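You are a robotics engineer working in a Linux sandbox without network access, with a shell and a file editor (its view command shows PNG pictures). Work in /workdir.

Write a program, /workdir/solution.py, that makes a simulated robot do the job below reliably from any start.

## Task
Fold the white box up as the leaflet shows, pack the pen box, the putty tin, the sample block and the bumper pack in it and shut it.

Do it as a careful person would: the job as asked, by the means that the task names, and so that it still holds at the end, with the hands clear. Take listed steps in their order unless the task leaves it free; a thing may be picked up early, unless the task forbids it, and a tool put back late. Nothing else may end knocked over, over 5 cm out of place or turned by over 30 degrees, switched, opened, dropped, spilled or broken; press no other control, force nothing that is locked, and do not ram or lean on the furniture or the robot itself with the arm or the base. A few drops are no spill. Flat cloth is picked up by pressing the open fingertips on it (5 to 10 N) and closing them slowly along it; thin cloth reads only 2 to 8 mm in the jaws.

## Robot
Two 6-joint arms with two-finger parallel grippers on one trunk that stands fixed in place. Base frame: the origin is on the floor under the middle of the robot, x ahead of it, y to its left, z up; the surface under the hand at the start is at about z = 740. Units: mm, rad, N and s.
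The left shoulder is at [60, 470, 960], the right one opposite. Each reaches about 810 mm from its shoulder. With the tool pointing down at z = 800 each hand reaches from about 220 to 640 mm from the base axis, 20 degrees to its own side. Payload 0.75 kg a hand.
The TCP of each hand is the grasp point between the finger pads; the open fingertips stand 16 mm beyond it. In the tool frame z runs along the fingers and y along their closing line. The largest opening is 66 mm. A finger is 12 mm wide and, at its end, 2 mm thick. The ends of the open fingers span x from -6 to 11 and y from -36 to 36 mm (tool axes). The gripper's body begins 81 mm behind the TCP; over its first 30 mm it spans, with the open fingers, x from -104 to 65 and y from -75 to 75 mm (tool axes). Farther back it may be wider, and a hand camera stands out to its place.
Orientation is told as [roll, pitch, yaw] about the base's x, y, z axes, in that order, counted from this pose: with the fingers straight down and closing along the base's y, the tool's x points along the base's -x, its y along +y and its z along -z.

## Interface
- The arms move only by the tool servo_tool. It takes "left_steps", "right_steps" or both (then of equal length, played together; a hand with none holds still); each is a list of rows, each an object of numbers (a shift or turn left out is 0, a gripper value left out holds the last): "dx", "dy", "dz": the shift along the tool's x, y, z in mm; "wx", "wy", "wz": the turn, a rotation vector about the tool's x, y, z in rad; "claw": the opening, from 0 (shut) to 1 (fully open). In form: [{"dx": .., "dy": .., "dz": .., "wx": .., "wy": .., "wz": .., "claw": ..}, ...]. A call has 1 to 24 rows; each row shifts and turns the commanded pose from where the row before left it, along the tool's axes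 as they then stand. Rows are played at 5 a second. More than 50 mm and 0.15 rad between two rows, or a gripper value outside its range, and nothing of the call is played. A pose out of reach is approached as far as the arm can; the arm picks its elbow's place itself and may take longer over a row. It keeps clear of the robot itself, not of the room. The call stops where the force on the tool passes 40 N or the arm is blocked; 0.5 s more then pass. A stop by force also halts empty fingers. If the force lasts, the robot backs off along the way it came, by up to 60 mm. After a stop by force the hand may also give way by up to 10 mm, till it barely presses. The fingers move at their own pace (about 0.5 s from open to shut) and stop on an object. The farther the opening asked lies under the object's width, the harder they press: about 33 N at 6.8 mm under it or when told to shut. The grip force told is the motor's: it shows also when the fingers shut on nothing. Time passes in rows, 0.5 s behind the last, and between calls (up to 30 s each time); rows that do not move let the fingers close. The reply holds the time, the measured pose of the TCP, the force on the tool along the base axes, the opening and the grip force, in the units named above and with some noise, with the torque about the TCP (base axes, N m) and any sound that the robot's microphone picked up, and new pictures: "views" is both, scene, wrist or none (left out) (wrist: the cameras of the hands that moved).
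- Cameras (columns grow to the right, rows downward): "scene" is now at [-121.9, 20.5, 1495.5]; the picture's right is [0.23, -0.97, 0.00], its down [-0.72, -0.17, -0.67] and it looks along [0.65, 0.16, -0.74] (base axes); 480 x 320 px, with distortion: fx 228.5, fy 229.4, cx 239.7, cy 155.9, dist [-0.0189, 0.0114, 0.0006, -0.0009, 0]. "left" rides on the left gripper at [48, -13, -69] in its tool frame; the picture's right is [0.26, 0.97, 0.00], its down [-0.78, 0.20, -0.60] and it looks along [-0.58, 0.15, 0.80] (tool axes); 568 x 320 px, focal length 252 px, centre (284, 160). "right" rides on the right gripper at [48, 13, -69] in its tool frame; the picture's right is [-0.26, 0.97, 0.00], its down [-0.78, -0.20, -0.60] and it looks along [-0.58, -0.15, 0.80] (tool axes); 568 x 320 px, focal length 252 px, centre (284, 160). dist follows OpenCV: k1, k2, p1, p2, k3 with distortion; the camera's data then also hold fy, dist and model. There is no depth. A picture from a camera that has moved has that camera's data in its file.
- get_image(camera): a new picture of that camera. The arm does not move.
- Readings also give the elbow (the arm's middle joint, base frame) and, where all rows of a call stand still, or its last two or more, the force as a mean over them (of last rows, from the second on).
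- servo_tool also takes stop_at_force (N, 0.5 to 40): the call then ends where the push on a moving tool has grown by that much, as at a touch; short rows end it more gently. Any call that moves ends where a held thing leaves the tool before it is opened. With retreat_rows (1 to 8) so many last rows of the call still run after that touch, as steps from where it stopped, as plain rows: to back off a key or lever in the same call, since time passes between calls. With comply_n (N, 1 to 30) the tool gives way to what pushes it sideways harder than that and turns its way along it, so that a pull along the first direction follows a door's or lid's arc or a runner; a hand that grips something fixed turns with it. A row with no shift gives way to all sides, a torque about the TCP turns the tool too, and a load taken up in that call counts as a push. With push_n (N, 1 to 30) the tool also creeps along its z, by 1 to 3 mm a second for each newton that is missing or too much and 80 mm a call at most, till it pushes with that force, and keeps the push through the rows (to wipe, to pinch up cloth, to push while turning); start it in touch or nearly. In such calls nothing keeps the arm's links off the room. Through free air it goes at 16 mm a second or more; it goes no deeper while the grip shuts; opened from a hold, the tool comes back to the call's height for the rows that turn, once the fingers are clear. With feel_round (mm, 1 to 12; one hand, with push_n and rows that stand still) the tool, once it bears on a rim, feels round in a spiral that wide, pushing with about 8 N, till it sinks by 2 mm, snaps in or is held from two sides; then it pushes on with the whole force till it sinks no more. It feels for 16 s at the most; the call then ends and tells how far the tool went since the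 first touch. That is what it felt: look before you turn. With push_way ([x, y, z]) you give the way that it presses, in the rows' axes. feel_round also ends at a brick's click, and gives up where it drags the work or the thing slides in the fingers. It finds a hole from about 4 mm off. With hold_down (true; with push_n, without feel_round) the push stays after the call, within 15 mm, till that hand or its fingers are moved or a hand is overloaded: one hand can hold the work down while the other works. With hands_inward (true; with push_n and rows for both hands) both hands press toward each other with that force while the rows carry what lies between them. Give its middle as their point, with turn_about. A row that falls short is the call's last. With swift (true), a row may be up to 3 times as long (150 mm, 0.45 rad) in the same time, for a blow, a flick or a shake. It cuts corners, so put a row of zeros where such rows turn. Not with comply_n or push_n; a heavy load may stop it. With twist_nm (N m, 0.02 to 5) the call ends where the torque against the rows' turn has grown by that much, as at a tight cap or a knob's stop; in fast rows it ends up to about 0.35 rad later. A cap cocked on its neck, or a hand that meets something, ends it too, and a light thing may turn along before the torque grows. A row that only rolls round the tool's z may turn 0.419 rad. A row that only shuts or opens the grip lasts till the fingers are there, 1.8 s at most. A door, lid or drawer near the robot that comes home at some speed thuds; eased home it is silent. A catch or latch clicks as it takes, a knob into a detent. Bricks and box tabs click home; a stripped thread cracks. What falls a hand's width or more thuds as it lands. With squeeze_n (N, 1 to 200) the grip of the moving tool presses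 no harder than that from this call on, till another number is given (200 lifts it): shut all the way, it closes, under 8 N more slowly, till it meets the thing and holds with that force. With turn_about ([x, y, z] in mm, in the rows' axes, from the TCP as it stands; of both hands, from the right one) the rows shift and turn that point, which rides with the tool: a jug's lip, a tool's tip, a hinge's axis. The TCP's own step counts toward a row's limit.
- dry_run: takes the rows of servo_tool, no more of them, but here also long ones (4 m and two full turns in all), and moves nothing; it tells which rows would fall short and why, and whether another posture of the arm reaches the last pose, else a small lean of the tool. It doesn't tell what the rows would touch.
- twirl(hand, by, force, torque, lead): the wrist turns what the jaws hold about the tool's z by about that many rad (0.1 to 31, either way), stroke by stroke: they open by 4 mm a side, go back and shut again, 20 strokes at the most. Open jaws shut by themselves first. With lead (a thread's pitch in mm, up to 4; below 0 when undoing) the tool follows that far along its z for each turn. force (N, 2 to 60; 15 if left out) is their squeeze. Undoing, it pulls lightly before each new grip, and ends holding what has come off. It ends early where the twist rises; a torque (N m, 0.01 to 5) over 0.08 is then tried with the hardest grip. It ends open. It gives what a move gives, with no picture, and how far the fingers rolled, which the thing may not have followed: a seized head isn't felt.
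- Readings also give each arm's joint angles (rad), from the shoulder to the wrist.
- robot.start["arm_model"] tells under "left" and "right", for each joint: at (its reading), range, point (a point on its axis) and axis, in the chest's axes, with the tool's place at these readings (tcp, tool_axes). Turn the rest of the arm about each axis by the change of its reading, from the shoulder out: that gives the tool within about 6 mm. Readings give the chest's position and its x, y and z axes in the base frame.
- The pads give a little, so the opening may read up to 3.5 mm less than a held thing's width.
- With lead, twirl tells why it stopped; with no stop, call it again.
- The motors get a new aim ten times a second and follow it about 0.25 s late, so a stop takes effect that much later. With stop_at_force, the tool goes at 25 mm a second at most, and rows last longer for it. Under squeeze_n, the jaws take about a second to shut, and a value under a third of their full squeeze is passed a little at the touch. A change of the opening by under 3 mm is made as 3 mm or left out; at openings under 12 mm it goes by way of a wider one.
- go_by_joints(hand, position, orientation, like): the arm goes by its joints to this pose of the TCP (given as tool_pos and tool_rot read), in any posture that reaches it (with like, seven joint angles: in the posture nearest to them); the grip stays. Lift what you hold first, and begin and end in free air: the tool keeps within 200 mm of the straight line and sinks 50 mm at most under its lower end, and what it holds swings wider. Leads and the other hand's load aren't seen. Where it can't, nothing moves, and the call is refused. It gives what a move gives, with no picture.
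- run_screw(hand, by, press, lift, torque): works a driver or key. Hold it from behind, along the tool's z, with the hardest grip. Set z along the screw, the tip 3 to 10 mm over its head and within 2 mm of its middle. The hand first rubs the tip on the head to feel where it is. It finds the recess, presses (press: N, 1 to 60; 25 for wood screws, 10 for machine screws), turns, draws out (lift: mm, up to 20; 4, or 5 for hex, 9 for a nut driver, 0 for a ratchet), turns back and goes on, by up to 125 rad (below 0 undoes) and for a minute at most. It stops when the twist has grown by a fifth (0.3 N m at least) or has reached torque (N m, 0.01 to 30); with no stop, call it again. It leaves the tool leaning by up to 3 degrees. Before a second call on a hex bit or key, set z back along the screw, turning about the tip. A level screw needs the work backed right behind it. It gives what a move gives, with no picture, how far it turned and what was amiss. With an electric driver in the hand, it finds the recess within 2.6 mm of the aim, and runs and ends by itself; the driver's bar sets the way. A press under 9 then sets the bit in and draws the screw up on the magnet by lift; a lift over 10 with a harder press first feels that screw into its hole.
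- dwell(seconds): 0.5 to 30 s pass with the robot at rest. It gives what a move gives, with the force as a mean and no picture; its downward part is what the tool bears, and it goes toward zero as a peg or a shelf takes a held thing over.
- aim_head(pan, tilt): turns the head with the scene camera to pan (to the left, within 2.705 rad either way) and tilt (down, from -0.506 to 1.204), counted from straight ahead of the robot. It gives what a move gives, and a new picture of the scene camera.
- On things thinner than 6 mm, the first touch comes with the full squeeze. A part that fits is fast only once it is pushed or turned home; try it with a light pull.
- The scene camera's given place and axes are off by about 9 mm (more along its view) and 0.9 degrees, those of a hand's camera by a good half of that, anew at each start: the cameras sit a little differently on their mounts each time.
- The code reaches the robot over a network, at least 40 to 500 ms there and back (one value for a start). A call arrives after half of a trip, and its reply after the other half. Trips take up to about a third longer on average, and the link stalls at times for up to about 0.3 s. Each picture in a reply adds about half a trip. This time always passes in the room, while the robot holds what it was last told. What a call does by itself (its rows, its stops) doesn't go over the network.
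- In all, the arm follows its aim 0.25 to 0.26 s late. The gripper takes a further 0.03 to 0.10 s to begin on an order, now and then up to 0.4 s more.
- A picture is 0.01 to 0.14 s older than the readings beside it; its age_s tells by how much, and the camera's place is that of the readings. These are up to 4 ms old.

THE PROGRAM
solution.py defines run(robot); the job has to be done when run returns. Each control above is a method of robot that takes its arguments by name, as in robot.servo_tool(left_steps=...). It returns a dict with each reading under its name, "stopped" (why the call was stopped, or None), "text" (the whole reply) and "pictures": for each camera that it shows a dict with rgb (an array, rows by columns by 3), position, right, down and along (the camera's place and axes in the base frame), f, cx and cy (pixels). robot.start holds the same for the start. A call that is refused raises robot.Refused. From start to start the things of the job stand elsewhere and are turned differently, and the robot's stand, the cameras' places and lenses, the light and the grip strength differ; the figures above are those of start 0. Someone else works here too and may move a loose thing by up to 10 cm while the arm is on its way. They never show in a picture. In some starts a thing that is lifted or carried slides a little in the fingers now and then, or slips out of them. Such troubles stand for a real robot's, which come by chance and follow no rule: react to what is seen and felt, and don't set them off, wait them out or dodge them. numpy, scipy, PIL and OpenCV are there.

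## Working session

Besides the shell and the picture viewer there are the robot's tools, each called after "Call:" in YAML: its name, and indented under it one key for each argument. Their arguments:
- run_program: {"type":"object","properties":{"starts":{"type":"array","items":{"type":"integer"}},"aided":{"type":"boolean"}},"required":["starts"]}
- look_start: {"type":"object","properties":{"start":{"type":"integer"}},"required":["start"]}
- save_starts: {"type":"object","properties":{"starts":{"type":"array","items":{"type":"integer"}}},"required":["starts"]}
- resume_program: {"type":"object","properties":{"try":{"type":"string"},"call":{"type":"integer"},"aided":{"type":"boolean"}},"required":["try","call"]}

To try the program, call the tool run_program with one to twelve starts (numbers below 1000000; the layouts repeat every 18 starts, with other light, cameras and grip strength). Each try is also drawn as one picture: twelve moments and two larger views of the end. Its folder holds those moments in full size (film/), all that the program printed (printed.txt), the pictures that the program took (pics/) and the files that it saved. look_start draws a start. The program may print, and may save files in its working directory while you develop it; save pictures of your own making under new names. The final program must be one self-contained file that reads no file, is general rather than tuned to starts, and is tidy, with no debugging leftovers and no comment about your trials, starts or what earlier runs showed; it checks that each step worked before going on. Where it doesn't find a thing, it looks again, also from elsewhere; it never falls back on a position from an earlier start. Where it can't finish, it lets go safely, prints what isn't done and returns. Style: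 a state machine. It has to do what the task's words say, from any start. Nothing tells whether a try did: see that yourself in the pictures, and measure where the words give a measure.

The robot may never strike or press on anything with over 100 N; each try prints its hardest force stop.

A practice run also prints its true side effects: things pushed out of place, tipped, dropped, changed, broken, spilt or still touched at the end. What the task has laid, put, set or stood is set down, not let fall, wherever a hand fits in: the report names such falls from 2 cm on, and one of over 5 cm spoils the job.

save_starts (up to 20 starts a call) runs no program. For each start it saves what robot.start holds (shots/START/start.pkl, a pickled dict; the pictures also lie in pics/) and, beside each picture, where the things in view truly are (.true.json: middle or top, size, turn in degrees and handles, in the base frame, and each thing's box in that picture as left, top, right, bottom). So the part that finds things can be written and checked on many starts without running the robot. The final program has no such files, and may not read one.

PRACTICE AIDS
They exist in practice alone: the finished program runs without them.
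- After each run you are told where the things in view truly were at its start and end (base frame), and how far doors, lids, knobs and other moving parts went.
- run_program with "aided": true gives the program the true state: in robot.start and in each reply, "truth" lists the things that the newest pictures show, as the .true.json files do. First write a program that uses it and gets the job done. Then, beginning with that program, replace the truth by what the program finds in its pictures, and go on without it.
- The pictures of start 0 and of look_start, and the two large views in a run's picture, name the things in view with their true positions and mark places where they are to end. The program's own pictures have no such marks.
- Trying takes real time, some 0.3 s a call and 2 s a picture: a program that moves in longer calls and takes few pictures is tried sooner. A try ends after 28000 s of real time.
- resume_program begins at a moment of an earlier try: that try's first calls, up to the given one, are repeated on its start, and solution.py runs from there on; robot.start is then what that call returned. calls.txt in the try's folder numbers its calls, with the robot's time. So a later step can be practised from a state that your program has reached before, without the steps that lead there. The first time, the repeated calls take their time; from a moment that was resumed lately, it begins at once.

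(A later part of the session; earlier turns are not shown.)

```bash
cd /workdir; wc -l src/*; cat src/10_geometry.py src/20_rig.py
```

```text
  215 src/10_geometry.py
  184 src/20_rig.py
  109 src/30_box.py
   36 src/35_things.py
  183 src/40_vision.py
   98 src/42_tracking.py
  124 src/44_finding.py
  172 src/50_planning.py
  122 src/60_job.py
  193 src/65_folds.py
  450 src/70_states.py
  130 src/75_packing.py
   35 src/80_main.py
 2051 total
"""Fold the white box, pack the four things in it and shut it."""
import collections
import contextlib
import dataclasses
import functools
import itertools

import cv2
import numpy as np
from scipy.spatial.transform import Rotation

# ---------------------------------------------------------------- geometry

TABLE = 740.0
UP = np.array([0.0, 0.0, 1.0])
SLACK = np.zeros(3)
DOWNWARD = np.diag([-1.0, 1.0, -1.0])
rad, deg, norm = np.radians, np.degrees, np.linalg.norm


class Trouble(Exception):
    """A step could not be done."""


class Stopped(Trouble):
    """The robot ended a move early."""


class Slipped(Stopped):
    """What was in the jaws has left them."""


def vec(*values):
    return np.array(values, float)


def unit(v):
    v = np.asarray(v, float)
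    return v / (norm(v, axis=-1, keepdims=True) + 1e-12)


def wrap(angle):
    return (angle + np.pi) % (2 * np.pi) - np.pi


def rot_y(angle):
    c, s = np.cos(angle), np.sin(angle)
    return np.array([[c, 0, s], [0, 1, 0], [-s, 0, c]])


def rot_z(angle):
    c, s = np.cos(angle), np.sin(angle)
    return np.array([[c, -s, 0], [s, c, 0], [0, 0, 1]])


def turn(w):
    """The rotation matrix of a rotation vector."""
    angle = np.sqrt(w[0] ** 2 + w[1] ** 2 + w[2] ** 2) + 1e-12
    k = np.array([[0, -w[2], w[1]], [w[2], 0, -w[0]], [-w[1], w[0], 0]]) / angle
    return np.eye(3) + np.sin(angle) * k + (1 - np.cos(angle)) * k @ k


def rotvec(matrix):
    return Rotation.from_matrix(matrix).as_rotvec()


def frame(z, y):
    """Axes with this z, and a y as near to the given one as it can be."""
    z = unit(z)
    y = unit(y - z * np.dot(y, z))
    return np.column_stack([np.cross(y, z), y, z])


class Pose:
    """A rigid motion: calling it moves points, @ chains two."""

    def __init__(self, p=(0, 0, 0), R=np.eye(3)):
        self.p, self.R = np.asarray(p, float), R

    def __call__(self, points):
        return np.asarray(points, float) @ self.R.T + self.p

    def __matmul__(self, other):
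        return Pose(self.R @ other.p + self.p, self.R @ other.R)

    def back(self, points):
        return (np.asarray(points, float) - self.p) @ self.R

    def inverse(self):
        return Pose(-self.p @ self.R, self.R.T)

    def shifted(self, by):
        return Pose(self.p + by, self.R)

    def toward(self, other, part):
        return Pose(self.p + part * (other.p - self.p), self.R @ turn(part * rotvec(self.R.T @ other.R)))


def about(pivot, w):
    """The turn by the rotation vector w about a point."""
    R = turn(w)
    return Pose(pivot - R @ pivot, R)


# ---------------------------------------------------------------- the arms' build

SIDE = {"left": 1.0, "right": -1.0}
SHOULDER = {hand: vec(60, 470 * side, 960) for hand, side in SIDE.items()}
UPPER_ARM, FOREARM, HAND = vec(59.5, 0, 300), 300.05, 199.75
JOINT_LOW = vec(-3.0, -1.78, 0.33, -3.0, -1.79, -2.97)
JOINT_HIGH = vec(3.0, 1.20, 3.05, 3.0, 2.15, 2.97)
JAW = 66.0


def links(hand, q):
    """The elbow, the wrist and the tool's pose at these joint angles."""
    s = -SIDE[hand]
    R = rot_z(s * q[0]) @ rot_y(q[1])
    elbow = SHOULDER[hand] + R @ UPPER_ARM
    R = R @ rot_y(q[2])
    wrist = elbow + R[:, 2] * FOREARM
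    R = R @ rot_z(s * q[3]) @ rot_y(q[4]) @ rot_z(s * q[5])
    return elbow, wrist, Pose(wrist + R[:, 2] * HAND, R)


def forward(hand, q):
    return links(hand, q)[2]


def postures(hand, pose):
    """The joint angles, wrist bent down and wrist bent up, that give a pose; none if it is too far."""
    s = -SIDE[hand]
    wrist = pose.p - pose.R[:, 2] * HAND - SHOULDER[hand]
    upper, kink = norm(UPPER_ARM), np.arctan2(UPPER_ARM[0], UPPER_ARM[2])
    cosine = (wrist @ wrist - upper ** 2 - FOREARM ** 2) / (2 * upper * FOREARM)
    if abs(cosine) > 1:
        return []
    bend, waist = np.arccos(cosine), np.arctan2(wrist[1], wrist[0])
    lean = (np.arctan2(np.hypot(wrist[0], wrist[1]), wrist[2]) - kink
            - np.arctan2(FOREARM * np.sin(bend), upper + FOREARM * cosine))
    M = (rot_z(waist) @ rot_y(lean + bend + kink)).T @ pose.R
    return [vec(s * waist, lean, bend + kink, s * np.arctan2(k * M[1, 2], k * M[0, 2]),
                k * np.arccos(np.clip(M[2, 2], -1, 1)), s * np.arctan2(k * M[2, 1], -k * M[2, 0])) for k in (1, -1)]


def posture(hand, pose):
    return (postures(hand, pose) or [None])[0]


def nearest_posture(hand, pose, near):
    found = postures(hand, pose)
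    return min(found, key=lambda q: abs(wrap(q - near)).sum()) if found else None


def in_range(q):
    return q is not None and bool((q > JOINT_LOW).all() and (q < JOINT_HIGH).all())


def gravity_load(q):
    """The torque of the arm's weight on each joint, in N m."""
    slope = q[1] + q[2]
    elbow = 3.44 * np.sin(slope) + 0.68 * (np.sin(slope) * np.cos(q[4]) + np.cos(slope) * np.sin(q[4]) * np.cos(q[3]))
    return vec(0, 6.1 * np.sin(q[1] + 0.166) + elbow, elbow, -0.68 * np.sin(slope) * np.sin(q[4]) * np.sin(q[3]),
               0.68 * (np.cos(slope) * np.sin(q[4]) + np.sin(slope) * np.cos(q[4]) * np.cos(q[3])), 0)


def levers(hand, q):
    """For each joint, how far the fingertips go as it turns, in metres a radian."""
    tips = np.array([forward(hand, q + step)(fingertip()) for step in np.eye(7, 6) * 1e-4])
    return (tips[:6] - tips[6]) * 10


def fingertip(opening=0.0, side=0.0):
    """The middle of a finger's end in the tool's frame."""
    return vec(3.8, side * opening / 2, 15.9)


def low_corner(R, opening=0.0, side=0.0, normal=UP):
    """The corner of a finger's end that first meets a face with this normal when the tool has these axes."""
    x, y, _ = normal @ R
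    across = np.clip(side - 2 * np.clip(10 * y, -1, 1), side - 1, side + 1) if side else -np.clip(20 * y, -2, 2)
    return fingertip(opening, side) + vec(-5 * np.clip(10 * x, -1, 1), 1.3 * across, 0)


@dataclasses.dataclass
class Key:
    """A moment of a stroke: the tool's pose, the jaws' opening, the fingertips' push and the box as it is then.

    What is None stays as it was."""
    pose: Pose
    opening: float = None
    push: np.ndarray = None
    box: object = None

    def but(self, **changes):
        return dataclasses.replace(self, **changes)

    def shifted(self, by):
        return self.but(pose=self.pose.shifted(by))

    def drawn(self, by):
        """Drawn back along the fingers."""
        return self.shifted(-by * self.pose.R[:, 2])


def tip_at(point, R, tip=fingertip(), opening=None, **more):
    """The key that puts a point of the hand at a place. Mirrored axes give the mirrored stroke."""
    return Key(Pose(point - R @ tip, R * (1, np.sign(np.linalg.det(R)), 1)), opening, **more)


def leaning(hand, point, out, sideways=0.0, roll=0.0, swing=0.0):
    """Tool axes at a point, from angles in degrees: fingers down, leaning away from the shoulder and sideways."""
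    away, s = point - SHOULDER[hand], SIDE[hand]
    return (rot_z(np.arctan2(away[1], away[0]) - s * rad(swing)) @ turn(rad(vec(s * sideways, -out, 0)))
            @ DOWNWARD @ rot_z(s * rad(roll)))


# ---------------------------------------------------------------- moving the arms

JOINT_PLAY = vec(4.6, 4.7, 7.8, 2.7, 1.8, 5.2) / 1000
PLAY_BY_LOAD = vec(0, 1.16, 0, 0, 0, 0) / 1000
JOINT_DROOP = vec(0, 2.9, 2.86, 13, 10, 0) / 1000
JOINT_STIFFNESS = vec(72, 275, 215, 72, 100, 22)


def rows_for(change):
    """How many rows a change of push needs: the arms are soft, so the command has far to go."""
    return int(norm(change * (1, 1, 0.4)) / 4) + 1


class Arm:
    """One arm: where it is wanted, what it was told, and how its readings differ from the truth."""

    def __init__(self, rig, name):
        self.rig, self.name = rig, name
        self.errors = np.zeros(14)    # six joint offsets, two sags, the camera's shift and turn on its mount
        self.jaws = self.opening()    # the opening that was asked
        self.load = None
        self.forget(self.read_pose())

    def forget(self, told):
        """Begin anew from where the arm stands."""
        self.told = told
        self.q = self.drive = self.joints()
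        self.lead = np.zeros(6)       # which way each joint last went
        self.push = SLACK             # the force that the fingertips are to press with
        self.holding = None           # the spot of the box that they hold down

    def read_pose(self):
        reply = self.rig.reply
        R = Rotation.from_euler("xyz", reply[self.name + "_tool_rot"]).as_matrix() @ DOWNWARD
        return Pose(reply[self.name + "_tool_pos"], R)

    def read_joints(self):
        return np.delete(self.rig.reply[self.name + "_joint angles"], 2)

    def opening(self):
        return self.rig.reply[self.name + "_opening"]

    def force(self):
        return np.array(self.rig.reply[self.name + "_ft_force"])

    def offsets(self, q, errors=None):
        errors = self.errors if errors is None else errors
        return errors[:6] + vec(0, errors[6] / 10, errors[7] / 4, 0, 0, 0) * gravity_load(q)

    def joints(self):
        q = self.read_joints()
        return q + self.offsets(q)

    def pose(self):
        """Where the tool is."""
        return forward(self.name, self.joints())

    def aim(self):
        """Where the tool is wanted."""
        return forward(self.name, self.q)

    def key(self, **changes):
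        return Key(self.aim(), **changes)

    def lag(self):
        """How far the fingertips are short of where they are wanted."""
        return self.aim()(fingertip()) - self.pose()(fingertip())

    def stiffness(self):
        """The force at the fingertips for each millimetre that they are held back."""
        lever = levers(self.name, self.q)
        return np.linalg.inv(1000 * lever.T @ (lever / JOINT_STIFFNESS[:, None]))

    def rows_to(self, q):
        """The row or two that take the arm to these true joint angles, with friction and droop made up for."""
        load = gravity_load(q)
        drive = q + levers(self.name, q) @ self.push / JOINT_STIFFNESS if self.push.any() else q
        free = vec(1, 0, 0, 1, 1, 1) if self.push[2] < -15 else 1    # bearing down hard, a change would overload
        self.lead = np.clip(self.lead + free * (drive - self.drive) / 0.001, -1, 1)
        self.q, self.drive = q, drive
        goal = forward(self.name, drive - self.offsets(q) - JOINT_DROOP * load
                       + (JOINT_PLAY + PLAY_BY_LOAD * abs(load)) * self.lead)
        count = int(max(norm(goal.p - self.told.p) / 48, norm(rotvec(self.told.R.T @ goal.R)) / 0.145)) + 1
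        rows = []
        for left in range(count, 0, -1):
            step = self.told.inverse() @ self.told.toward(goal, 1 / left)
            shift, w = step.p.round(1), rotvec(step.R).round(3)
            self.told = self.told @ Pose(shift, turn(w))
            rows.append(dict(zip(("dx", "dy", "dz", "wx", "wy", "wz"), map(float, [*shift, *w]))))
        return rows

    def line_to(self, pose, step, q):
        """Joint angles along a straight line from a posture to a pose."""
        here, path = forward(self.name, q), []
        count = int(max(norm(pose.p - here.p), 250 * norm(rotvec(here.R.T @ pose.R))) / step) + 1
        for i in range(1, count + 1):
            before, q = q, nearest_posture(self.name, here.toward(pose, i / count), q)
            if not in_range(q) or abs(q - before).max() > 0.7:
                raise Trouble(f"the {self.name} hand can't reach")
            path.append(q)
        return path

    def swing(self, goal, start=None):
        """Joint angles on the direct way to a posture."""
        start = self.q if start is None else start
        marks = [forward(self.name, q) for q in np.linspace(start, goal, 9)]
        longest = max(max(norm(a.p - b.p) / 32, norm(rotvec(a.R.T @ b.R)) / 0.11) for a, b in zip(marks, marks[1:]))
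        return list(np.linspace(start, goal, int(max(8 * longest, abs(goal - start).max() / 0.2)) + 2)[1:])


class Rig:
    """The robot with its two arms and its newest readings."""

    def __init__(self, robot):
        self.robot, self.reply, self.clicks = robot, robot.start, 0
        self.arms = {name: Arm(self, name) for name in SIDE}

    def call(self, control, **arguments):
        reply = getattr(self.robot, control)(**arguments)
        if "time" in reply:
            self.reply = reply
        self.clicks += sum(line.count("click") for line in reply["text"].splitlines() if "heard" in line)
        return reply

    def anchor(self, arm, pose):
        """Go to an absolute pose in free air, so that the commanded pose is known exactly."""
        self.call("go_by_joints", hand=arm.name, position=pose.p.tolist(),
                  orientation=Rotation.from_matrix(pose.R @ DOWNWARD).as_euler("xyz").tolist(),
                  like=list(self.reply[arm.name + "_joint angles"]))
        arm.forget(pose)

    def play(self, arm, track, **how):
        """Play rows, each with its joint angles, its push and its opening."""
        track = collections.deque(track)
        while track:
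            rows = []
            while track and len(rows) < 22:
                q, arm.push, opening = track.popleft()
                rows += arm.rows_to(q)
                if opening is not None and opening != arm.jaws:
                    arm.jaws, rows[-1]["claw"] = opening, float(np.clip(opening / JAW, 0, 1))
            stopped = self.call("servo_tool", **{arm.name + "_steps": rows}, **how)["stopped"]
            if stopped:
                arm.forget(arm.read_pose())
                arm.jaws = arm.opening()
                raise (Slipped if "left the tool" in stopped else Stopped)(stopped)

    def follow(self, arm, *keys, step=8.0, **how):
        """Move through keys in one go; the push and the opening change evenly from each to the next."""
        track = [(arm.q, arm.push, arm.jaws)]
        for key in keys:
            q, push, opening = track[-1]
            more_push = SLACK if key.push is None else key.push - push
            more_opening = 0.0 if key.opening is None else key.opening - opening
            leg = arm.line_to(key.pose, step, q)
            leg += [leg[-1]] * (rows_for(more_push) - len(leg))
            stages = max(1, abs(more_opening) // 4)    # the jaws can't make smaller steps
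            for i, q in enumerate(leg, 1):
                part = i / len(leg)
                track.append((q, push + part * more_push, opening + more_opening * np.ceil(part * stages) / stages))
        self.play(arm, track[1:], **how)

    def work(self, arm, *keys, most):
        """Go from key to key against a load, pushing the harder the more the last step fell short."""
        for key in keys:
            push = arm.push + 0.6 * arm.stiffness() @ arm.lag()
            self.follow(arm, key.but(push=push * min(1, most / (norm(push) + 1e-9))), step=12)

    def press(self, arm, force):
        """Bear down with a force, as the arm feels it."""
        for _ in range(3):
            change = np.clip(arm.force()[2] - force, -6, 10) * UP
            if norm(change) < 2.5:
                return
            self.follow(arm, arm.key(push=arm.push + change))

    def grip(self, arm, opening, squeeze=200):
        """Move only the jaws."""
        self.play(arm, [(arm.q, arm.push, opening)] * 4, squeeze_n=squeeze)

    def wait(self, seconds):
        self.call("dwell", seconds=seconds)
```

```bash
cd /workdir; cat src/30_box.py src/35_things.py src/40_vision.py
```

```text
# ---------------------------------------------------------------- the box

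CARD = 741.2


def mirrored(half):
    return half + [(-x, y) for x, y in half[::-1]]


def box_panels():
    """Each panel's parent, crease point, crease axis and outline on the flat blank (y toward the lid)."""
    panels = {
        "base": (None, (91.5, 0), (0, 1), mirrored([(91.5, -96.5), (91.5, 96.5)])),
        "front": ("base", (0, -96.5), (-1, 0), mirrored([(93.8, -145.6), (93.8, -96.5)])),
        "rim": ("front", (0, -145.6), (-1, 0), mirrored([(89.3, -152.3), (89.3, -145.6)])),
        "inner": ("rim", (0, -152.3), (-1, 0), mirrored([(86.8, -197.6), (89.3, -152.3)])),
        "back": ("base", (0, 96.5), (1, 0), mirrored([(90.7, 96.5), (90.7, 145.8)])),
        "lid": ("back", (0, 145.8), (1, 0), mirrored([(87.3, 145.8), (87.3, 328.4)])),
        "flap": ("lid", (0, 328.4), (1, 0), mirrored([(82.2, 328.4), (71, 369)])),
    }
    for s, which in ((1, "far "), (-1, "near ")):
        def sided(points):
            return [(s * x, y) for x, y in points[::s]]
        side = which + "side"
        panels[side] = ("base", (s * 91.5, 0), (0, -s), sided([(91.5, -93), (141, -93), (141, 93), (91.5, 93)]))
        panels[which + "front ear"] = (side, (s * 117, -93), (-1, 0), sided(
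            [(95.3, -93), (95.3, -151.5), (129, -151.5), (139, -132), (139, -93)]))
        panels[which + "back ear"] = (side, (s * 117, 93), (1, 0), sided(
            [(93.5, 93), (139, 93), (138.5, 128.3), (127.8, 148.4), (93.5, 148.4)]))
        panels[which + "wing"] = ("lid", (s * 87.5, 237), (0, -s), sided(
            [(87.5, 150.8), (97, 154), (107, 163), (117, 177), (126.6, 196.4), (126.5, 305.7), (87.5, 321)]))
    return {name: (parent, vec(*pivot, 0), vec(*axis, 0), np.array([(x, y, 0.0) for x, y in outline]))
            for name, (parent, pivot, axis, outline) in panels.items()}


PANELS = box_panels()


class Box:
    """Where the box lies, whether its lid is to the left (side 1) or right (-1), and its creases' angles in degrees."""

    def __init__(self, place, side, angles=None):
        self.place, self.side = np.array(place, float), side
        self.angles = dict.fromkeys(PANELS, 0.0)
        self.angles.update(angles or {})

    def pose(self):
        return Pose((*self.place[:2], CARD), rot_z(self.place[2]) * (1, self.side, 1))

    def folded(self, angles):
        return Box(self.place, self.side, {**self.angles, **angles})

    def moved(self, place):
        return Box(place, self.side, self.angles)

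    def frames(self):
        """For each panel, the motion that takes the flat blank's points to where they are."""
        frames = {}
        for name, (parent, pivot, axis, _) in PANELS.items():
            frames[name] = (frames[parent] if parent else self.pose()) @ about(pivot, axis * rad(self.angles[name]))
        return frames

    def crease(self, name):
        """Axes on a panel's crease: x toward its parent, y along the crease, z off the parent's inner face."""
        parent, pivot, axis, _ = PANELS[name]
        return self.frames()[parent] @ Pose(pivot, frame(UP, axis))


def inside_by(outline, points):
    """How far points lie within a convex outline that runs anticlockwise; negative outside."""
    along = unit(np.roll(outline, -1, 0) - outline)[:, :2]
    inward = along[:, ::-1] * (-1, 1)
    return (points[..., :2] @ inward.T - (outline[:, :2] * inward).sum(1)).min(-1)


def card_edges():
    """Points along the panels' edges: panel, place, direction, and the free width beside each (none at a crease)."""
    runs = []
    for name, (_, _, _, outline) in PANELS.items():
        runs += [(name, a, b, None) for a, b in zip(outline, np.roll(outline, -1, 0))]
    for x in (-69, 32.5):
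        runs += [("base", vec(x, -86, 0), vec(x + 36.5, -86, 0), 4.5),
                 ("base", vec(x + 36.5, -90.5, 0), vec(x, -90.5, 0), 4.5)]
    found = []
    for name, a, b, gap in runs:
        along = unit(b - a)
        count = max(1, round(norm(b - a) / 5))
        for i in range(count):
            point = a + (b - a) * (i + 0.5) / count
            if point[1] < -197 and 34 < abs(point[0]) < 68:
                point[1] = -200.4
            beside = point + np.outer(np.arange(0.7, 30), np.cross(along, UP))
            covered = np.any([inside_by(panel[3], beside) > -0.2 for panel in PANELS.values()], 0)
            found.append((name, point, along, gap or (float(covered.argmax()) if covered.any() else 99.0)))
    return [np.array(column) for column in zip(*found)]


EDGE_PANEL, EDGE_POINT, EDGE_ALONG, EDGE_FREE = card_edges()
EDGES_OF = {name: np.flatnonzero(EDGE_PANEL == name) for name in PANELS}


def placed(frames, flat=EDGE_POINT):
    """Where points that belong to the edges are."""
    points = np.empty_like(flat)
    for name, rows in EDGES_OF.items():
        points[..., rows, :] = frames[name](flat[..., rows, :])
    return points


# ---------------------------------------------------------------- the things

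SIZES = {"sample block": vec(75, 45, 19), "bumper pack": vec(60, 40, 20),
         "pen box": vec(115, 20, 20), "putty tin": vec(50, 50, 20)}


class Thing:
    """One of the things to pack. Its pose is that of its middle, with x along its length."""

    def __init__(self, name, pose):
        self.name, self.pose, self.size = name, pose, SIZES[name]
        self.round = name == "putty tin"

    def place(self):
        return vec(*self.pose.p[:2], np.arctan2(self.pose.R[1, 0], self.pose.R[0, 0]))

    def distance(self, points):
        return norm(np.maximum(abs(self.pose.back(points)) - self.size / 2, 0), axis=-1)

    def rim(self, level=1.0):
        """Points round its top (level 1) or its foot (level -1), anticlockwise."""
        if self.round:
            flat = np.array([(np.cos(a), np.sin(a)) for a in rad(np.arange(0, 360, 15))])
        else:
            flat = vec((1, 1), (-1, 1), (-1, -1), (1, -1))
        return self.pose(np.column_stack([flat, np.full(len(flat), level)]) * self.size / 2)

    def balls(self):
        length, width, _ = self.size
        return np.array([(*self.pose((x, 0, 0)), 0.7 * width) for x in np.linspace(-1, 1, 5) * (length - width) / 2])


def lying(name, x, y, yaw, floor=TABLE):
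    return Thing(name, Pose((x, y, floor + SIZES[name][2] / 2), rot_z(yaw)))


# ---------------------------------------------------------------- seeing

ARM_ERRORS = vec(.012, .012, .012, .035, .02, .05, .005, .008, 5, 4, 5, .007, .007, .007)
HEAD_ERRORS = vec(6, 6, 9, .012, .012, .012)


def camera_mount(hand):
    s = -SIDE[hand]
    return Pose((47.9, 12.8 * s, -69), frame(vec(-0.5767, -0.1527 * s, 0.8025), vec(-0.7759, -0.2052 * s, -0.5966)))


def nudge(errors):
    return Pose(errors[:3], turn(errors[3:]))


class View:
    """A picture with its camera; arm is None for the scene camera."""

    def __init__(self, picture, arm, head_errors, arms):
        self.arm, self.rgb = arm, np.asarray(picture["rgb"], np.uint8)
        self.focal = vec(picture["f"], picture.get("fy", picture["f"]))
        self.centre = vec(picture["cx"], picture["cy"]) - 0.5
        self.dist = picture.get("dist")
        self.given = Pose(picture["position"], frame(np.array(picture["along"]), np.array(picture["down"])))
        if arm:
            self.q, self.opening = arm.read_joints(), max(arm.opening(), 0.0)
        self.camera = self.true_camera(arm.errors if arm else head_errors)
        self.doubt = (4.0 if arm.push.any() else 1.6) if arm else 0.7    # how far that place may be off
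        self.open = self.past([arm_balls(each, each.joints(), each.opening()) for each in arms])
        self.smooth = smooth = cv2.GaussianBlur(self.rgb.astype(np.float32), (0, 0), 0.8 if arm else 0.5)
        self.blue, self.value = np.ascontiguousarray(smooth[..., 2]), smooth.max(2)
        self.paleness = smooth[..., 2] / (smooth[..., 0] + 1)
        logs = np.log(smooth + 8)
        self.shades = np.dstack([logs[..., 1], 2 * (logs[..., 2] - logs[..., 0])])
        self.bright = np.percentile(self.value, 95)
        size = 5 if arm else 2
        dark = cv2.morphologyEx(np.uint8(self.value < (0.3 if arm else 0.4) * self.bright), cv2.MORPH_OPEN,
                                np.ones((size + 1, size + 1)))
        self.hidden = cv2.dilate(dark, np.ones((2 * size + 1, 2 * size + 1)))

    def past(self, bodies):
        """Which pixels look past the robot's own arms and deck."""
        rows, columns = self.rgb.shape[:2]
        pixels = np.dstack(np.meshgrid(np.arange(1.5, columns, 4), np.arange(1.5, rows, 4)))
        rays = unit(np.dstack([(pixels - self.centre) / self.focal, np.ones(pixels.shape[:2])]))
        middles, radii = map(np.concatenate, zip(*bodies))
        middles = self.camera.back(middles)
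        tangents = (middles ** 2).sum(1) - radii ** 2
        met = rays @ middles[tangents > 0].T > np.sqrt(tangents[tangents > 0])
        edge = vec(DECK_FRONT + 5, self.camera.p[1], DECK_TOP) - self.camera.p
        deck = (rays @ (np.cross((0, 1, 0), edge) @ self.camera.R) > 0) & (edge[2] < 0)
        return cv2.resize(np.float32(~(met.any(2) | deck)), (columns, rows))

    def true_mount(self, errors):
        return camera_mount(self.arm.name) @ nudge(errors[8:])

    def true_camera(self, errors):
        if not self.arm:
            return self.given @ nudge(errors)
        return forward(self.arm.name, self.q + self.arm.offsets(self.q, errors)) @ self.true_mount(errors)

    def project(self, points, camera=None):
        local = (camera or self.camera).back(points)
        xy = local[..., :2] / np.maximum(local[..., 2:], 1.0)
        if self.dist is not None:
            k1, k2, p1, p2 = self.dist[:4]
            r2 = np.minimum((xy ** 2).sum(-1, keepdims=True), 4.0)
            xy = (xy * (1 + k1 * r2 + k2 * r2 ** 2) + 2 * xy.prod(-1, keepdims=True) * (p1, p2)
                  + (r2 + 2 * xy ** 2) * (p2, p1))
        return xy * self.focal + self.centre


def sample(image, pixels, outside=0):
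    pixels = np.clip(pixels, -1e4, 1e4).astype(np.float32)
    flat = pixels.ndim == 2
    pixels = pixels[None] if flat else pixels
    found = cv2.remap(image, pixels[..., 0], pixels[..., 1], cv2.INTER_LINEAR, borderValue=outside)
    return found[0] if flat else found


def find_steps(image, hidden, pixels, normals, reach, least):
    """Along each normal, where the picture darkens most: whether there is such a step, and its pixel."""
    offsets = np.arange(-reach - 2, reach + 3)
    lines = pixels[:, None] + normals[:, None] * offsets[:, None]
    profile = sample(image, lines)
    blind = sample(hidden, lines, 255) > 0
    blind = blind[:, :-2] | blind[:, 2:]
    fall = profile[:, :-2] - profile[:, 2:]
    k = np.argmax((fall * ~blind * (1 - 0.3 * (offsets[1:-1] / reach) ** 2))[:, 1:-1], 1) + 1
    rows = np.arange(len(k))
    a, b, c = fall[rows, k - 1], fall[rows, k], fall[rows, k + 1]
    shift = offsets[k + 1] + np.clip(0.5 * (a - c) / (a - 2 * b + c - 1e-6), -1, 1)
    found = (b > least) & (b >= a) & (b >= c) & ~blind[rows, k] & ~blind[:, reach + 1]
    return found, pixels + normals * shift[:, None]


def solve(blocks, x, prior, spread, scale, rounds=3):
    """Robust Gauss-Newton. Each block is (indices of the unknowns that it depends on, function of x)."""
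    x = x.copy()
    for _ in range(rounds):
        H, g = np.diag(spread ** -2.0), (x - prior) / spread ** 2
        for indices, misses in blocks:
            r = misses(x)
            if not len(r):
                continue
            J = np.empty((len(r), len(indices)))
            for column, i in enumerate(indices):
                moved = x.copy()
                moved[i] += spread[i] * 1e-3
                J[:, column] = (misses(moved) - r) / (spread[i] * 1e-3)
            weight = 0.15 / (scale ** 2 + r ** 2)
            H[np.ix_(indices, indices)] += J.T @ (J * weight[:, None])
            g[indices] += J.T @ (r * weight)
        x -= np.linalg.solve(H, g)
    return x, np.sqrt(np.diag(np.linalg.inv(H)))


def edge_pixels(view, frames, camera=None):
    """The cut edges in a picture: pixels, outward normals, and how many pixels a millimetre of card covers."""
    pixels = view.project(placed(frames), camera)
    normals = unit(view.project(placed(frames, EDGE_POINT + EDGE_ALONG), camera) - pixels)[:, ::-1] * (1, -1)
    outward = view.project(placed(frames, EDGE_POINT + np.cross(EDGE_ALONG, UP)), camera) - pixels
    gain = (outward * normals).sum(1)
    return pixels, normals * np.sign(gain)[:, None], abs(gain)


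def finger_edges(hand, opening):
    """Points on the fingers' outline as the hand's camera sees it, and the outline's direction there."""
    corners = np.array([(17.25, 18.22, -25), (8.85, 0.66, 15.9), (8.85, -0.11, 15.9), (-1.31, -0.11, 15.9),
                        (-15.5, 3.7, -25)]) + (0, opening / 2, 0)
    points, along = [], []
    for s in (1, -1):
        for a, b, count in [(0, 1, 14), (2, 3, 6), (3, 4, 14)][:3 if opening > 40 else 1]:
            a, b = corners[a] * (1, s, 1), corners[b] * (1, s, 1)
            points += list(np.linspace(a, b, count + 2)[1:-1])
            along += [s * unit(b - a)] * count
    return np.array(points), np.array(along)


def calibrate(views, arms, box):
    """Fit the arms' and the cameras' errors and the flat blank's place to pictures of the blank and the fingers.

    Returns the scene camera's errors and the median miss in pixels."""
    spread = np.concatenate([(30, 30, 0.1), HEAD_ERRORS] + [ARM_ERRORS] * len(arms))
    prior = np.concatenate([box.place, np.zeros(len(spread) - 3)])
    share = {None: np.arange(3, 9), **{arm: 9 + 14 * i + np.arange(14) for i, arm in enumerate(arms)}}

    def blank_block(view, x, reach):
        own = share[view.arm]
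        camera, frames = view.true_camera(x[own]), box.moved(x[:3]).frames()
        pixels, normals, gain = edge_pixels(view, frames, camera)
        found, seen = find_steps(view.blue, view.hidden, pixels, normals, reach, 0.08 * view.bright)
        found &= (gain * EDGE_FREE > 4) & (camera.back(placed(frames))[:, 2] > 20)
        flat, normals, seen = EDGE_POINT[found] + 0.8 * UP, normals[found], seen[found]
        return np.r_[0:3, own], lambda x: (
            (view.project(box.moved(x[:3]).pose()(flat), view.true_camera(x[own])) - seen) * normals).sum(1)

    def finger_block(view, x, reach):
        own = share[view.arm]
        points, along = finger_edges(view.arm.name, view.opening)
        pixels = view.project(points, view.true_mount(x[own]))
        normals = unit(view.project(points + along, view.true_mount(x[own])) - pixels)[:, ::-1] * (1, -1)
        shade = np.minimum(view.value, (0.45 if reach > 4 else 1.0) * view.bright).astype(np.float32)
        found, seen = find_steps(shade, np.zeros_like(view.hidden), pixels, normals, reach, 0.08 * view.bright)
        points, normals, seen = points[found], normals[found], seen[found]
        return own[8:], lambda x: 0.5 * ((view.project(points, view.true_mount(x[own])) - seen) * normals).sum(1)

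    x = prior.copy()
    for reach in (6, 4, 3):
        x, _ = solve([blank_block(view, x, reach) for view in views if not view.arm], x, prior, spread, reach / 4)
    for reach in (40, 32, 24, 16, 10, 6, 4):
        blanks = [blank_block(view, x, reach if view.arm else 3) for view in views]
        fingers = [finger_block(view, x, reach) for view in views if view.arm]
        x, _ = solve(blanks + fingers, x, prior, spread, reach / 6)
    box.place = x[:3]
    for arm in arms:
        arm.errors = x[share[arm]]
        arm.q = arm.joints()
    worst = max(np.median(abs(np.concatenate([misses(x) for view, (_, misses) in zip(views, blanks)
                                              if view.arm is arm] + [[99.0]]))) for arm in arms)
    return x[3:9], worst
```

```bash
cd /workdir; cat src/42_tracking.py src/44_finding.py
```

```text
# ---------------------------------------------------------------- following the box as it folds

CREASES = list(PANELS)[1:]
ARRISES = np.stack([EDGE_POINT - 1.5 * UP, EDGE_POINT + 1.5 * UP])    # the edges of the card's outer and inner face
ARRIS_SHOWS = np.stack([(EDGE_FREE == 0) | (EDGE_FREE > 1), EDGE_FREE > 0])
DARK_SIDE = np.outer((-1, 1), EDGE_FREE > 0)                          # a cut is darker than what lies beside it


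def in_sight(eye, frames, points):
    """Whether no panel stands between the eye and each point."""
    clear = np.ones(len(points), bool)
    for name, placing in frames.items():
        start, ends = placing.back(eye), placing.back(points)
        face = 1.4 * np.sign(start[2])
        behind = np.flatnonzero(clear & ((ends[:, 2] - face) * (start[2] - face) < 0))
        rays = ends[behind] - start
        clear[behind] = inside_by(PANELS[name][3], start + rays * (face - start[2]) / rays[:, 2:]) < 0.2
    return clear


class Outline:
    """The box's edges that a view should show, and how much the picture looks like an edge at and beside each."""

    def __init__(self, view, frames, off, reach):
        self.view, self.camera = view, view.camera.shifted(off)
        points = placed(frames, ARRISES)
        pixels = view.project(points, self.camera)
        self.shown = ARRIS_SHOWS & (self.camera.back(points)[..., 2] > 40) & (sample(view.hidden, pixels, 1) == 0)
        self.shown[self.shown] = in_sight(self.camera.p, frames, points[self.shown])
        self.pixels = pixels[self.shown]
        along = view.project(placed(frames, ARRISES + EDGE_ALONG)[self.shown], self.camera) - self.pixels
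        self.normals = unit(along)[:, ::-1] * (1, -1) * np.linalg.det(frames["base"].R)
        self.middles = reach + min(reach, 1) * (np.arange(len(along)) * 0.618 % 1 - 0.5)    # spread within a pixel
        self.likeness = np.zeros((0, 2 * reach + 1))
        if len(along):
            across = np.arange(-0.5, 2 * reach + 1) - self.middles[:, None]
            lines = self.pixels[:, None] + self.normals[:, None] * across[..., None]
            steps = np.diff(sum(sample(view.shades, lines + k * unit(along)[:, None]) for k in (-2, 0, 2)) / 3, axis=1)
            fitting = steps @ (1, 0.5) * DARK_SIDE[self.shown, None] >= 0
            likeness = np.log1p(2500 * fitting * (steps ** 2).sum(2)) / 10 - 0.12
            self.likeness = likeness * (sample(view.hidden, lines[:, 1:], 1) == 0)
            self.likeness *= np.minimum(norm(along, axis=1), 1)[:, None]

    def shifts(self, points):
        """How many pixels each edge would lie to its side if the edges were at these points."""
        return ((self.view.project(points[self.shown], self.camera) - self.pixels) * self.normals).sum(1)


def track(views, box, creases):
    """Fit the box to pictures, from where it is thought to be. The creases that are named may be far off.

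    The unknowns are its place, its angles, and how far each camera is off. Returns the fit's score and the box."""
    prior = np.r_[box.place, [box.angles[name] for name in CREASES], np.zeros(3 * len(views))]
    spread = np.r_[5, 5, 0.025, [10 if name in creases else 2 for name in CREASES],
                   np.repeat([view.doubt for view in views], 3)]
    angles, chance = slice(3, 3 + len(CREASES)), np.random.default_rng(0)

    def shaped(x):
        return Box(x[:3], box.side, dict(zip(CREASES, x[angles])))

    def offs(x):
        return x[angles.stop:].reshape(-1, 3)

    def outlines(x, reach):
        frames = shaped(x).frames()
        return [Outline(view, frames, off, reach) for view, off in zip(views, offs(x))]

    def doubt(x):
        return 4 * np.log1p(((x - prior) / spread) ** 2 / 8).sum(-1) + (np.minimum(x[..., angles] + 1, 0) ** 2).sum(-1)

    def score(x):
        return sum(outline.likeness.sum() for outline in outlines(x, 0)) - doubt(x)

    def refine(x, reach):
        """Search along one direction after another, with the edges' shifts taken as linear in the unknowns."""
        seen, axes, strides = outlines(x, reach), np.eye(len(x)), np.linspace(-1, 1, 31)
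        likeness, middles = np.vstack([each.likeness for each in seen]), np.hstack([each.middles for each in seen])
        slopes = []
        for step in axes * spread / 100:
            points = placed(shaped(x + step).frames(), ARRISES)
            slopes.append(100 * np.hstack([each.shifts(points - off) for each, off in zip(seen, offs(step))]))
        slopes, move = np.transpose(slopes), np.zeros(len(x))
        unsure = np.linalg.cholesky(np.linalg.inv(axes + 0.01 * slopes.T @ slopes))
        for way in [*axes, *axes, *unit(chance.normal(size=(70, len(x))) @ unsure.T), *axes]:
            rows = np.flatnonzero(abs(slopes @ way) > 1e-6)
            trials = move + np.outer(strides * abs(strides) * reach / 8, way)
            whole, part = np.divmod(np.clip(trials @ slopes[rows].T + middles[rows], 0, 2 * reach - 0.01), 1)
            scores = likeness[rows, whole.astype(int)] * (1 - part) + likeness[rows, whole.astype(int) + 1] * part
            move = trials[np.argmax(scores.sum(1) - doubt(x + trials * spread))]
        return x + move * spread

    x = refine(prior, 20)
    for i in np.flatnonzero(np.isin(CREASES, creases)) + 3:
        x = max((np.r_[x[:i], angle, x[i + 1:]] for angle in [x[i], *range(0, 125, 3)]), key=score)
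    x = refine(refine(x, 10), 4)
    return score(x), shaped(x)


# ---------------------------------------------------------------- finding the things and the leaflet

TABLE_TOP = np.array([(x, y, TABLE) for x in range(170, 840, 6) for y in range(-700, 701, 6)
                      if np.hypot(x - 60, abs(y) - 470) < 780])    # as far as the arms reach


def ramp(value, low, high):
    return np.clip((value - low) / (high - low), 0, 1)


TINTS = {    # how strongly a colour is that of each thing, from its red, blue and light as against the table's wood
    "sample block": lambda red, blue, light: 3 * ramp(red + 0.45 * blue, -0.02, -0.17) * ramp(blue, 0.3, 0.2),
    "bumper pack": lambda red, blue, light: (3 * ramp(red, 0.06, 0.26) * ramp(red + 0.36 * blue, -0.01, 0.03)
                                             * ramp(blue, -0.05, -0.2)),
    "putty tin": lambda red, blue, light: 3 * ramp(blue, -0.08, -0.5) * ramp(red + 0.42 * blue, 0.03, -0.02),
    "pen box": lambda red, blue, light: (6 * ramp(blue - red, 0.18, 0.78) * ramp(blue, 0.05, 0.18)
                                         + 3 * ramp(light, -0.5, -1.3) * ramp(blue, -0.1, 0.03)),
    "paper": lambda red, blue, light: ramp(blue, 0.05, 0.13) * ramp(light, -0.7, -0.45),
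}


def tint(view, name):
    logs = np.log(view.smooth + 8)
    colours = np.dstack([logs[..., 0] - logs[..., 1], logs[..., 2] - logs[..., 1], logs[..., 1]])
    table = sample(colours, view.project(TABLE_TOP))
    table = table[table[:, 2] > np.log(0.5 * view.bright + 8)]
    wood = np.median(table[table[:, 1] <= np.median(table[:, 1])], 0) if len(table) else 0
    return np.float32(TINTS[name](*np.moveaxis(colours - wood, 2, 0)))


def laid_at(places, points):
    """Points of a thing, for each of many places (x, y, yaw) of it."""
    x, y, yaw = places.T[..., None]
    u, v, z = np.moveaxis(points, -1, 0)
    return np.stack([x + u * np.cos(yaw) - v * np.sin(yaw), y + u * np.sin(yaw) + v * np.cos(yaw), z + 0 * x], -1)


def climb(score, places):
    """Keep the best of some places and scatter new ones round them, ever more finely. Returns the best."""
    chance = np.random.default_rng(0)
    for scatter in (6, 4, 3, 2, 1.2, 0.7, 0.4):
        scores = np.hstack([score(some, scatter) for some in np.array_split(places, len(places) // 4000 + 1)])
        best = places[np.argsort(-scores)[:15]]
        places = np.vstack([best, *(best + scatter * chance.normal(size=(30, *best.shape)) * (0.7, 0.7, 0.02))])
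    return best[0]


def find_box(view, box, turns):
    """A box that is folded like this one and turned from it by one of these angles, by its pale shape; or None."""
    paper, upright = tint(view, "paper"), box.moved((0, 0, 0)).frames()
    flat = [EDGE_POINT + by * np.cross(EDGE_ALONG, UP) for by in (-7, 9)]
    beside = placed(box.frames(), flat[1])
    inside = placed(upright, flat[0])[::7]
    outside = placed(upright, flat[1])[in_sight(view.camera.p, box.frames(), 2 * beside - view.camera.p)][::4]

    def score(places, _):
        white, wood = (sample(paper, view.project(laid_at(places, points))).mean(1) for points in (inside, outside))
        return white - wood / 2

    places = itertools.product(range(240, 620, 15), range(-250, 251, 15), box.place[2] + rad(turns))
    place = climb(score, np.array(list(places)))
    return box.moved(place) if score(place[None], 0)[0] > 0.4 else None


def find_blank(view):
    """The flat blank in a picture of the scene, or None."""
    box = find_box(view, Box((430, 0, 0), 1), range(-180, 180, 5))
    return Box((*box.place[:2], wrap(box.place[2] + np.pi)), -1) if box and np.cos(box.place[2]) < 0 else box


def find_leaflet(view):
    """The middle of the standing leaflet's foot, with x pointing behind it; or None."""
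    paper = tint(view, "paper")
    foot = np.array([(0, y, TABLE) for y in np.linspace(-185, 185, 18)])
    sides = np.array([(0.15 * z, y, TABLE + z) for y in (-185, 185) for z in range(30, 270, 40)])
    inside, outside = np.vstack([foot + 7 * UP, sides]), np.vstack([foot - (7, 0, 0), sides * (1, 1.2, 1)])

    def score(places, _):
        inner, outer = (view.project(laid_at(places, points)) for points in (inside, outside))
        return (sample(view.open, outer) * (sample(paper, inner) - sample(paper, outer))).mean(1)

    places = itertools.product(range(520, 900, 10), range(-300, 301, 30), rad(range(-24, 25, 4)))
    place = climb(score, np.array(list(places)))
    return Pose((*place[:2], TABLE), rot_z(place[2])) if score(place[None], 0)[0] > 0.4 else None


def find_thing(view, name, floor, spots=TABLE_TOP, near=None):
    """A thing that lies at one of these spots, by how its colour ends all round its outline; or None.

    If it is said to be near a place, only a part of the outline has to be in sight."""
    colour, model = tint(view, name), lying(name, 0, 0, 0, floor)
    corners = model.rim() * (0.85, 0.85, 1) if model.round else model.rim()
    parts, sides = np.linspace(0.12, 0.88, 1 if model.round else 8), np.roll(corners, -1, 0) - corners
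    rim = np.vstack([corners + part * sides for part in parts])
    outward = np.tile(np.cross(unit(sides), UP), (len(parts), 1))
    clutter = np.float32(view.value < 0.4 * view.bright) * (view.open / 3 if view.arm else 1)

    def contrast(places, margin):
        points = laid_at(places, rim)
        normals, rays = laid_at(places * (0, 0, 1), outward), view.camera.p - points
        if not model.round:
            points[(normals * rays).sum(2) > 0, 2] = floor
        margin = np.maximum(margin, 1.3 * norm(rays, axis=2, keepdims=True) / view.focal[0])
        inner, outer, around = (view.project(points + by * normals) for by in (-margin, margin, 22))
        shown = sample(view.open, inner) * sample(view.open, outer)
        step = np.tanh(sample(colour, inner) - sample(colour, outer))
        return (shown * step - sample(clutter, around)).mean(1), shown.mean(1)

    def score(places, margin):
        strength, shown = contrast(places, margin)
        return strength - 0.9 * shown - norm((places - near.place()) * (1, 1, 30), axis=1) / 200 if near else strength

    if near:
        places = near.place()[None]
    else:
        spots = spots[sample(cv2.dilate(colour, np.ones((5, 5))) * view.open, view.project(spots + 17 * UP)) > 0.5]
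        places = np.vstack([spots * (1, 1, 0) + (0, 0, rad(yaw)) for yaw in range(0, 1 if model.round else 180, 15)])
    if not len(places):
        return None
    place = climb(score, places)
    (strength,), (shown,) = contrast(place[None], 1.5)
    return lying(name, *place, floor) if shown > (0.25 if near else 0.65) and strength > 0.6 * shown else None
```

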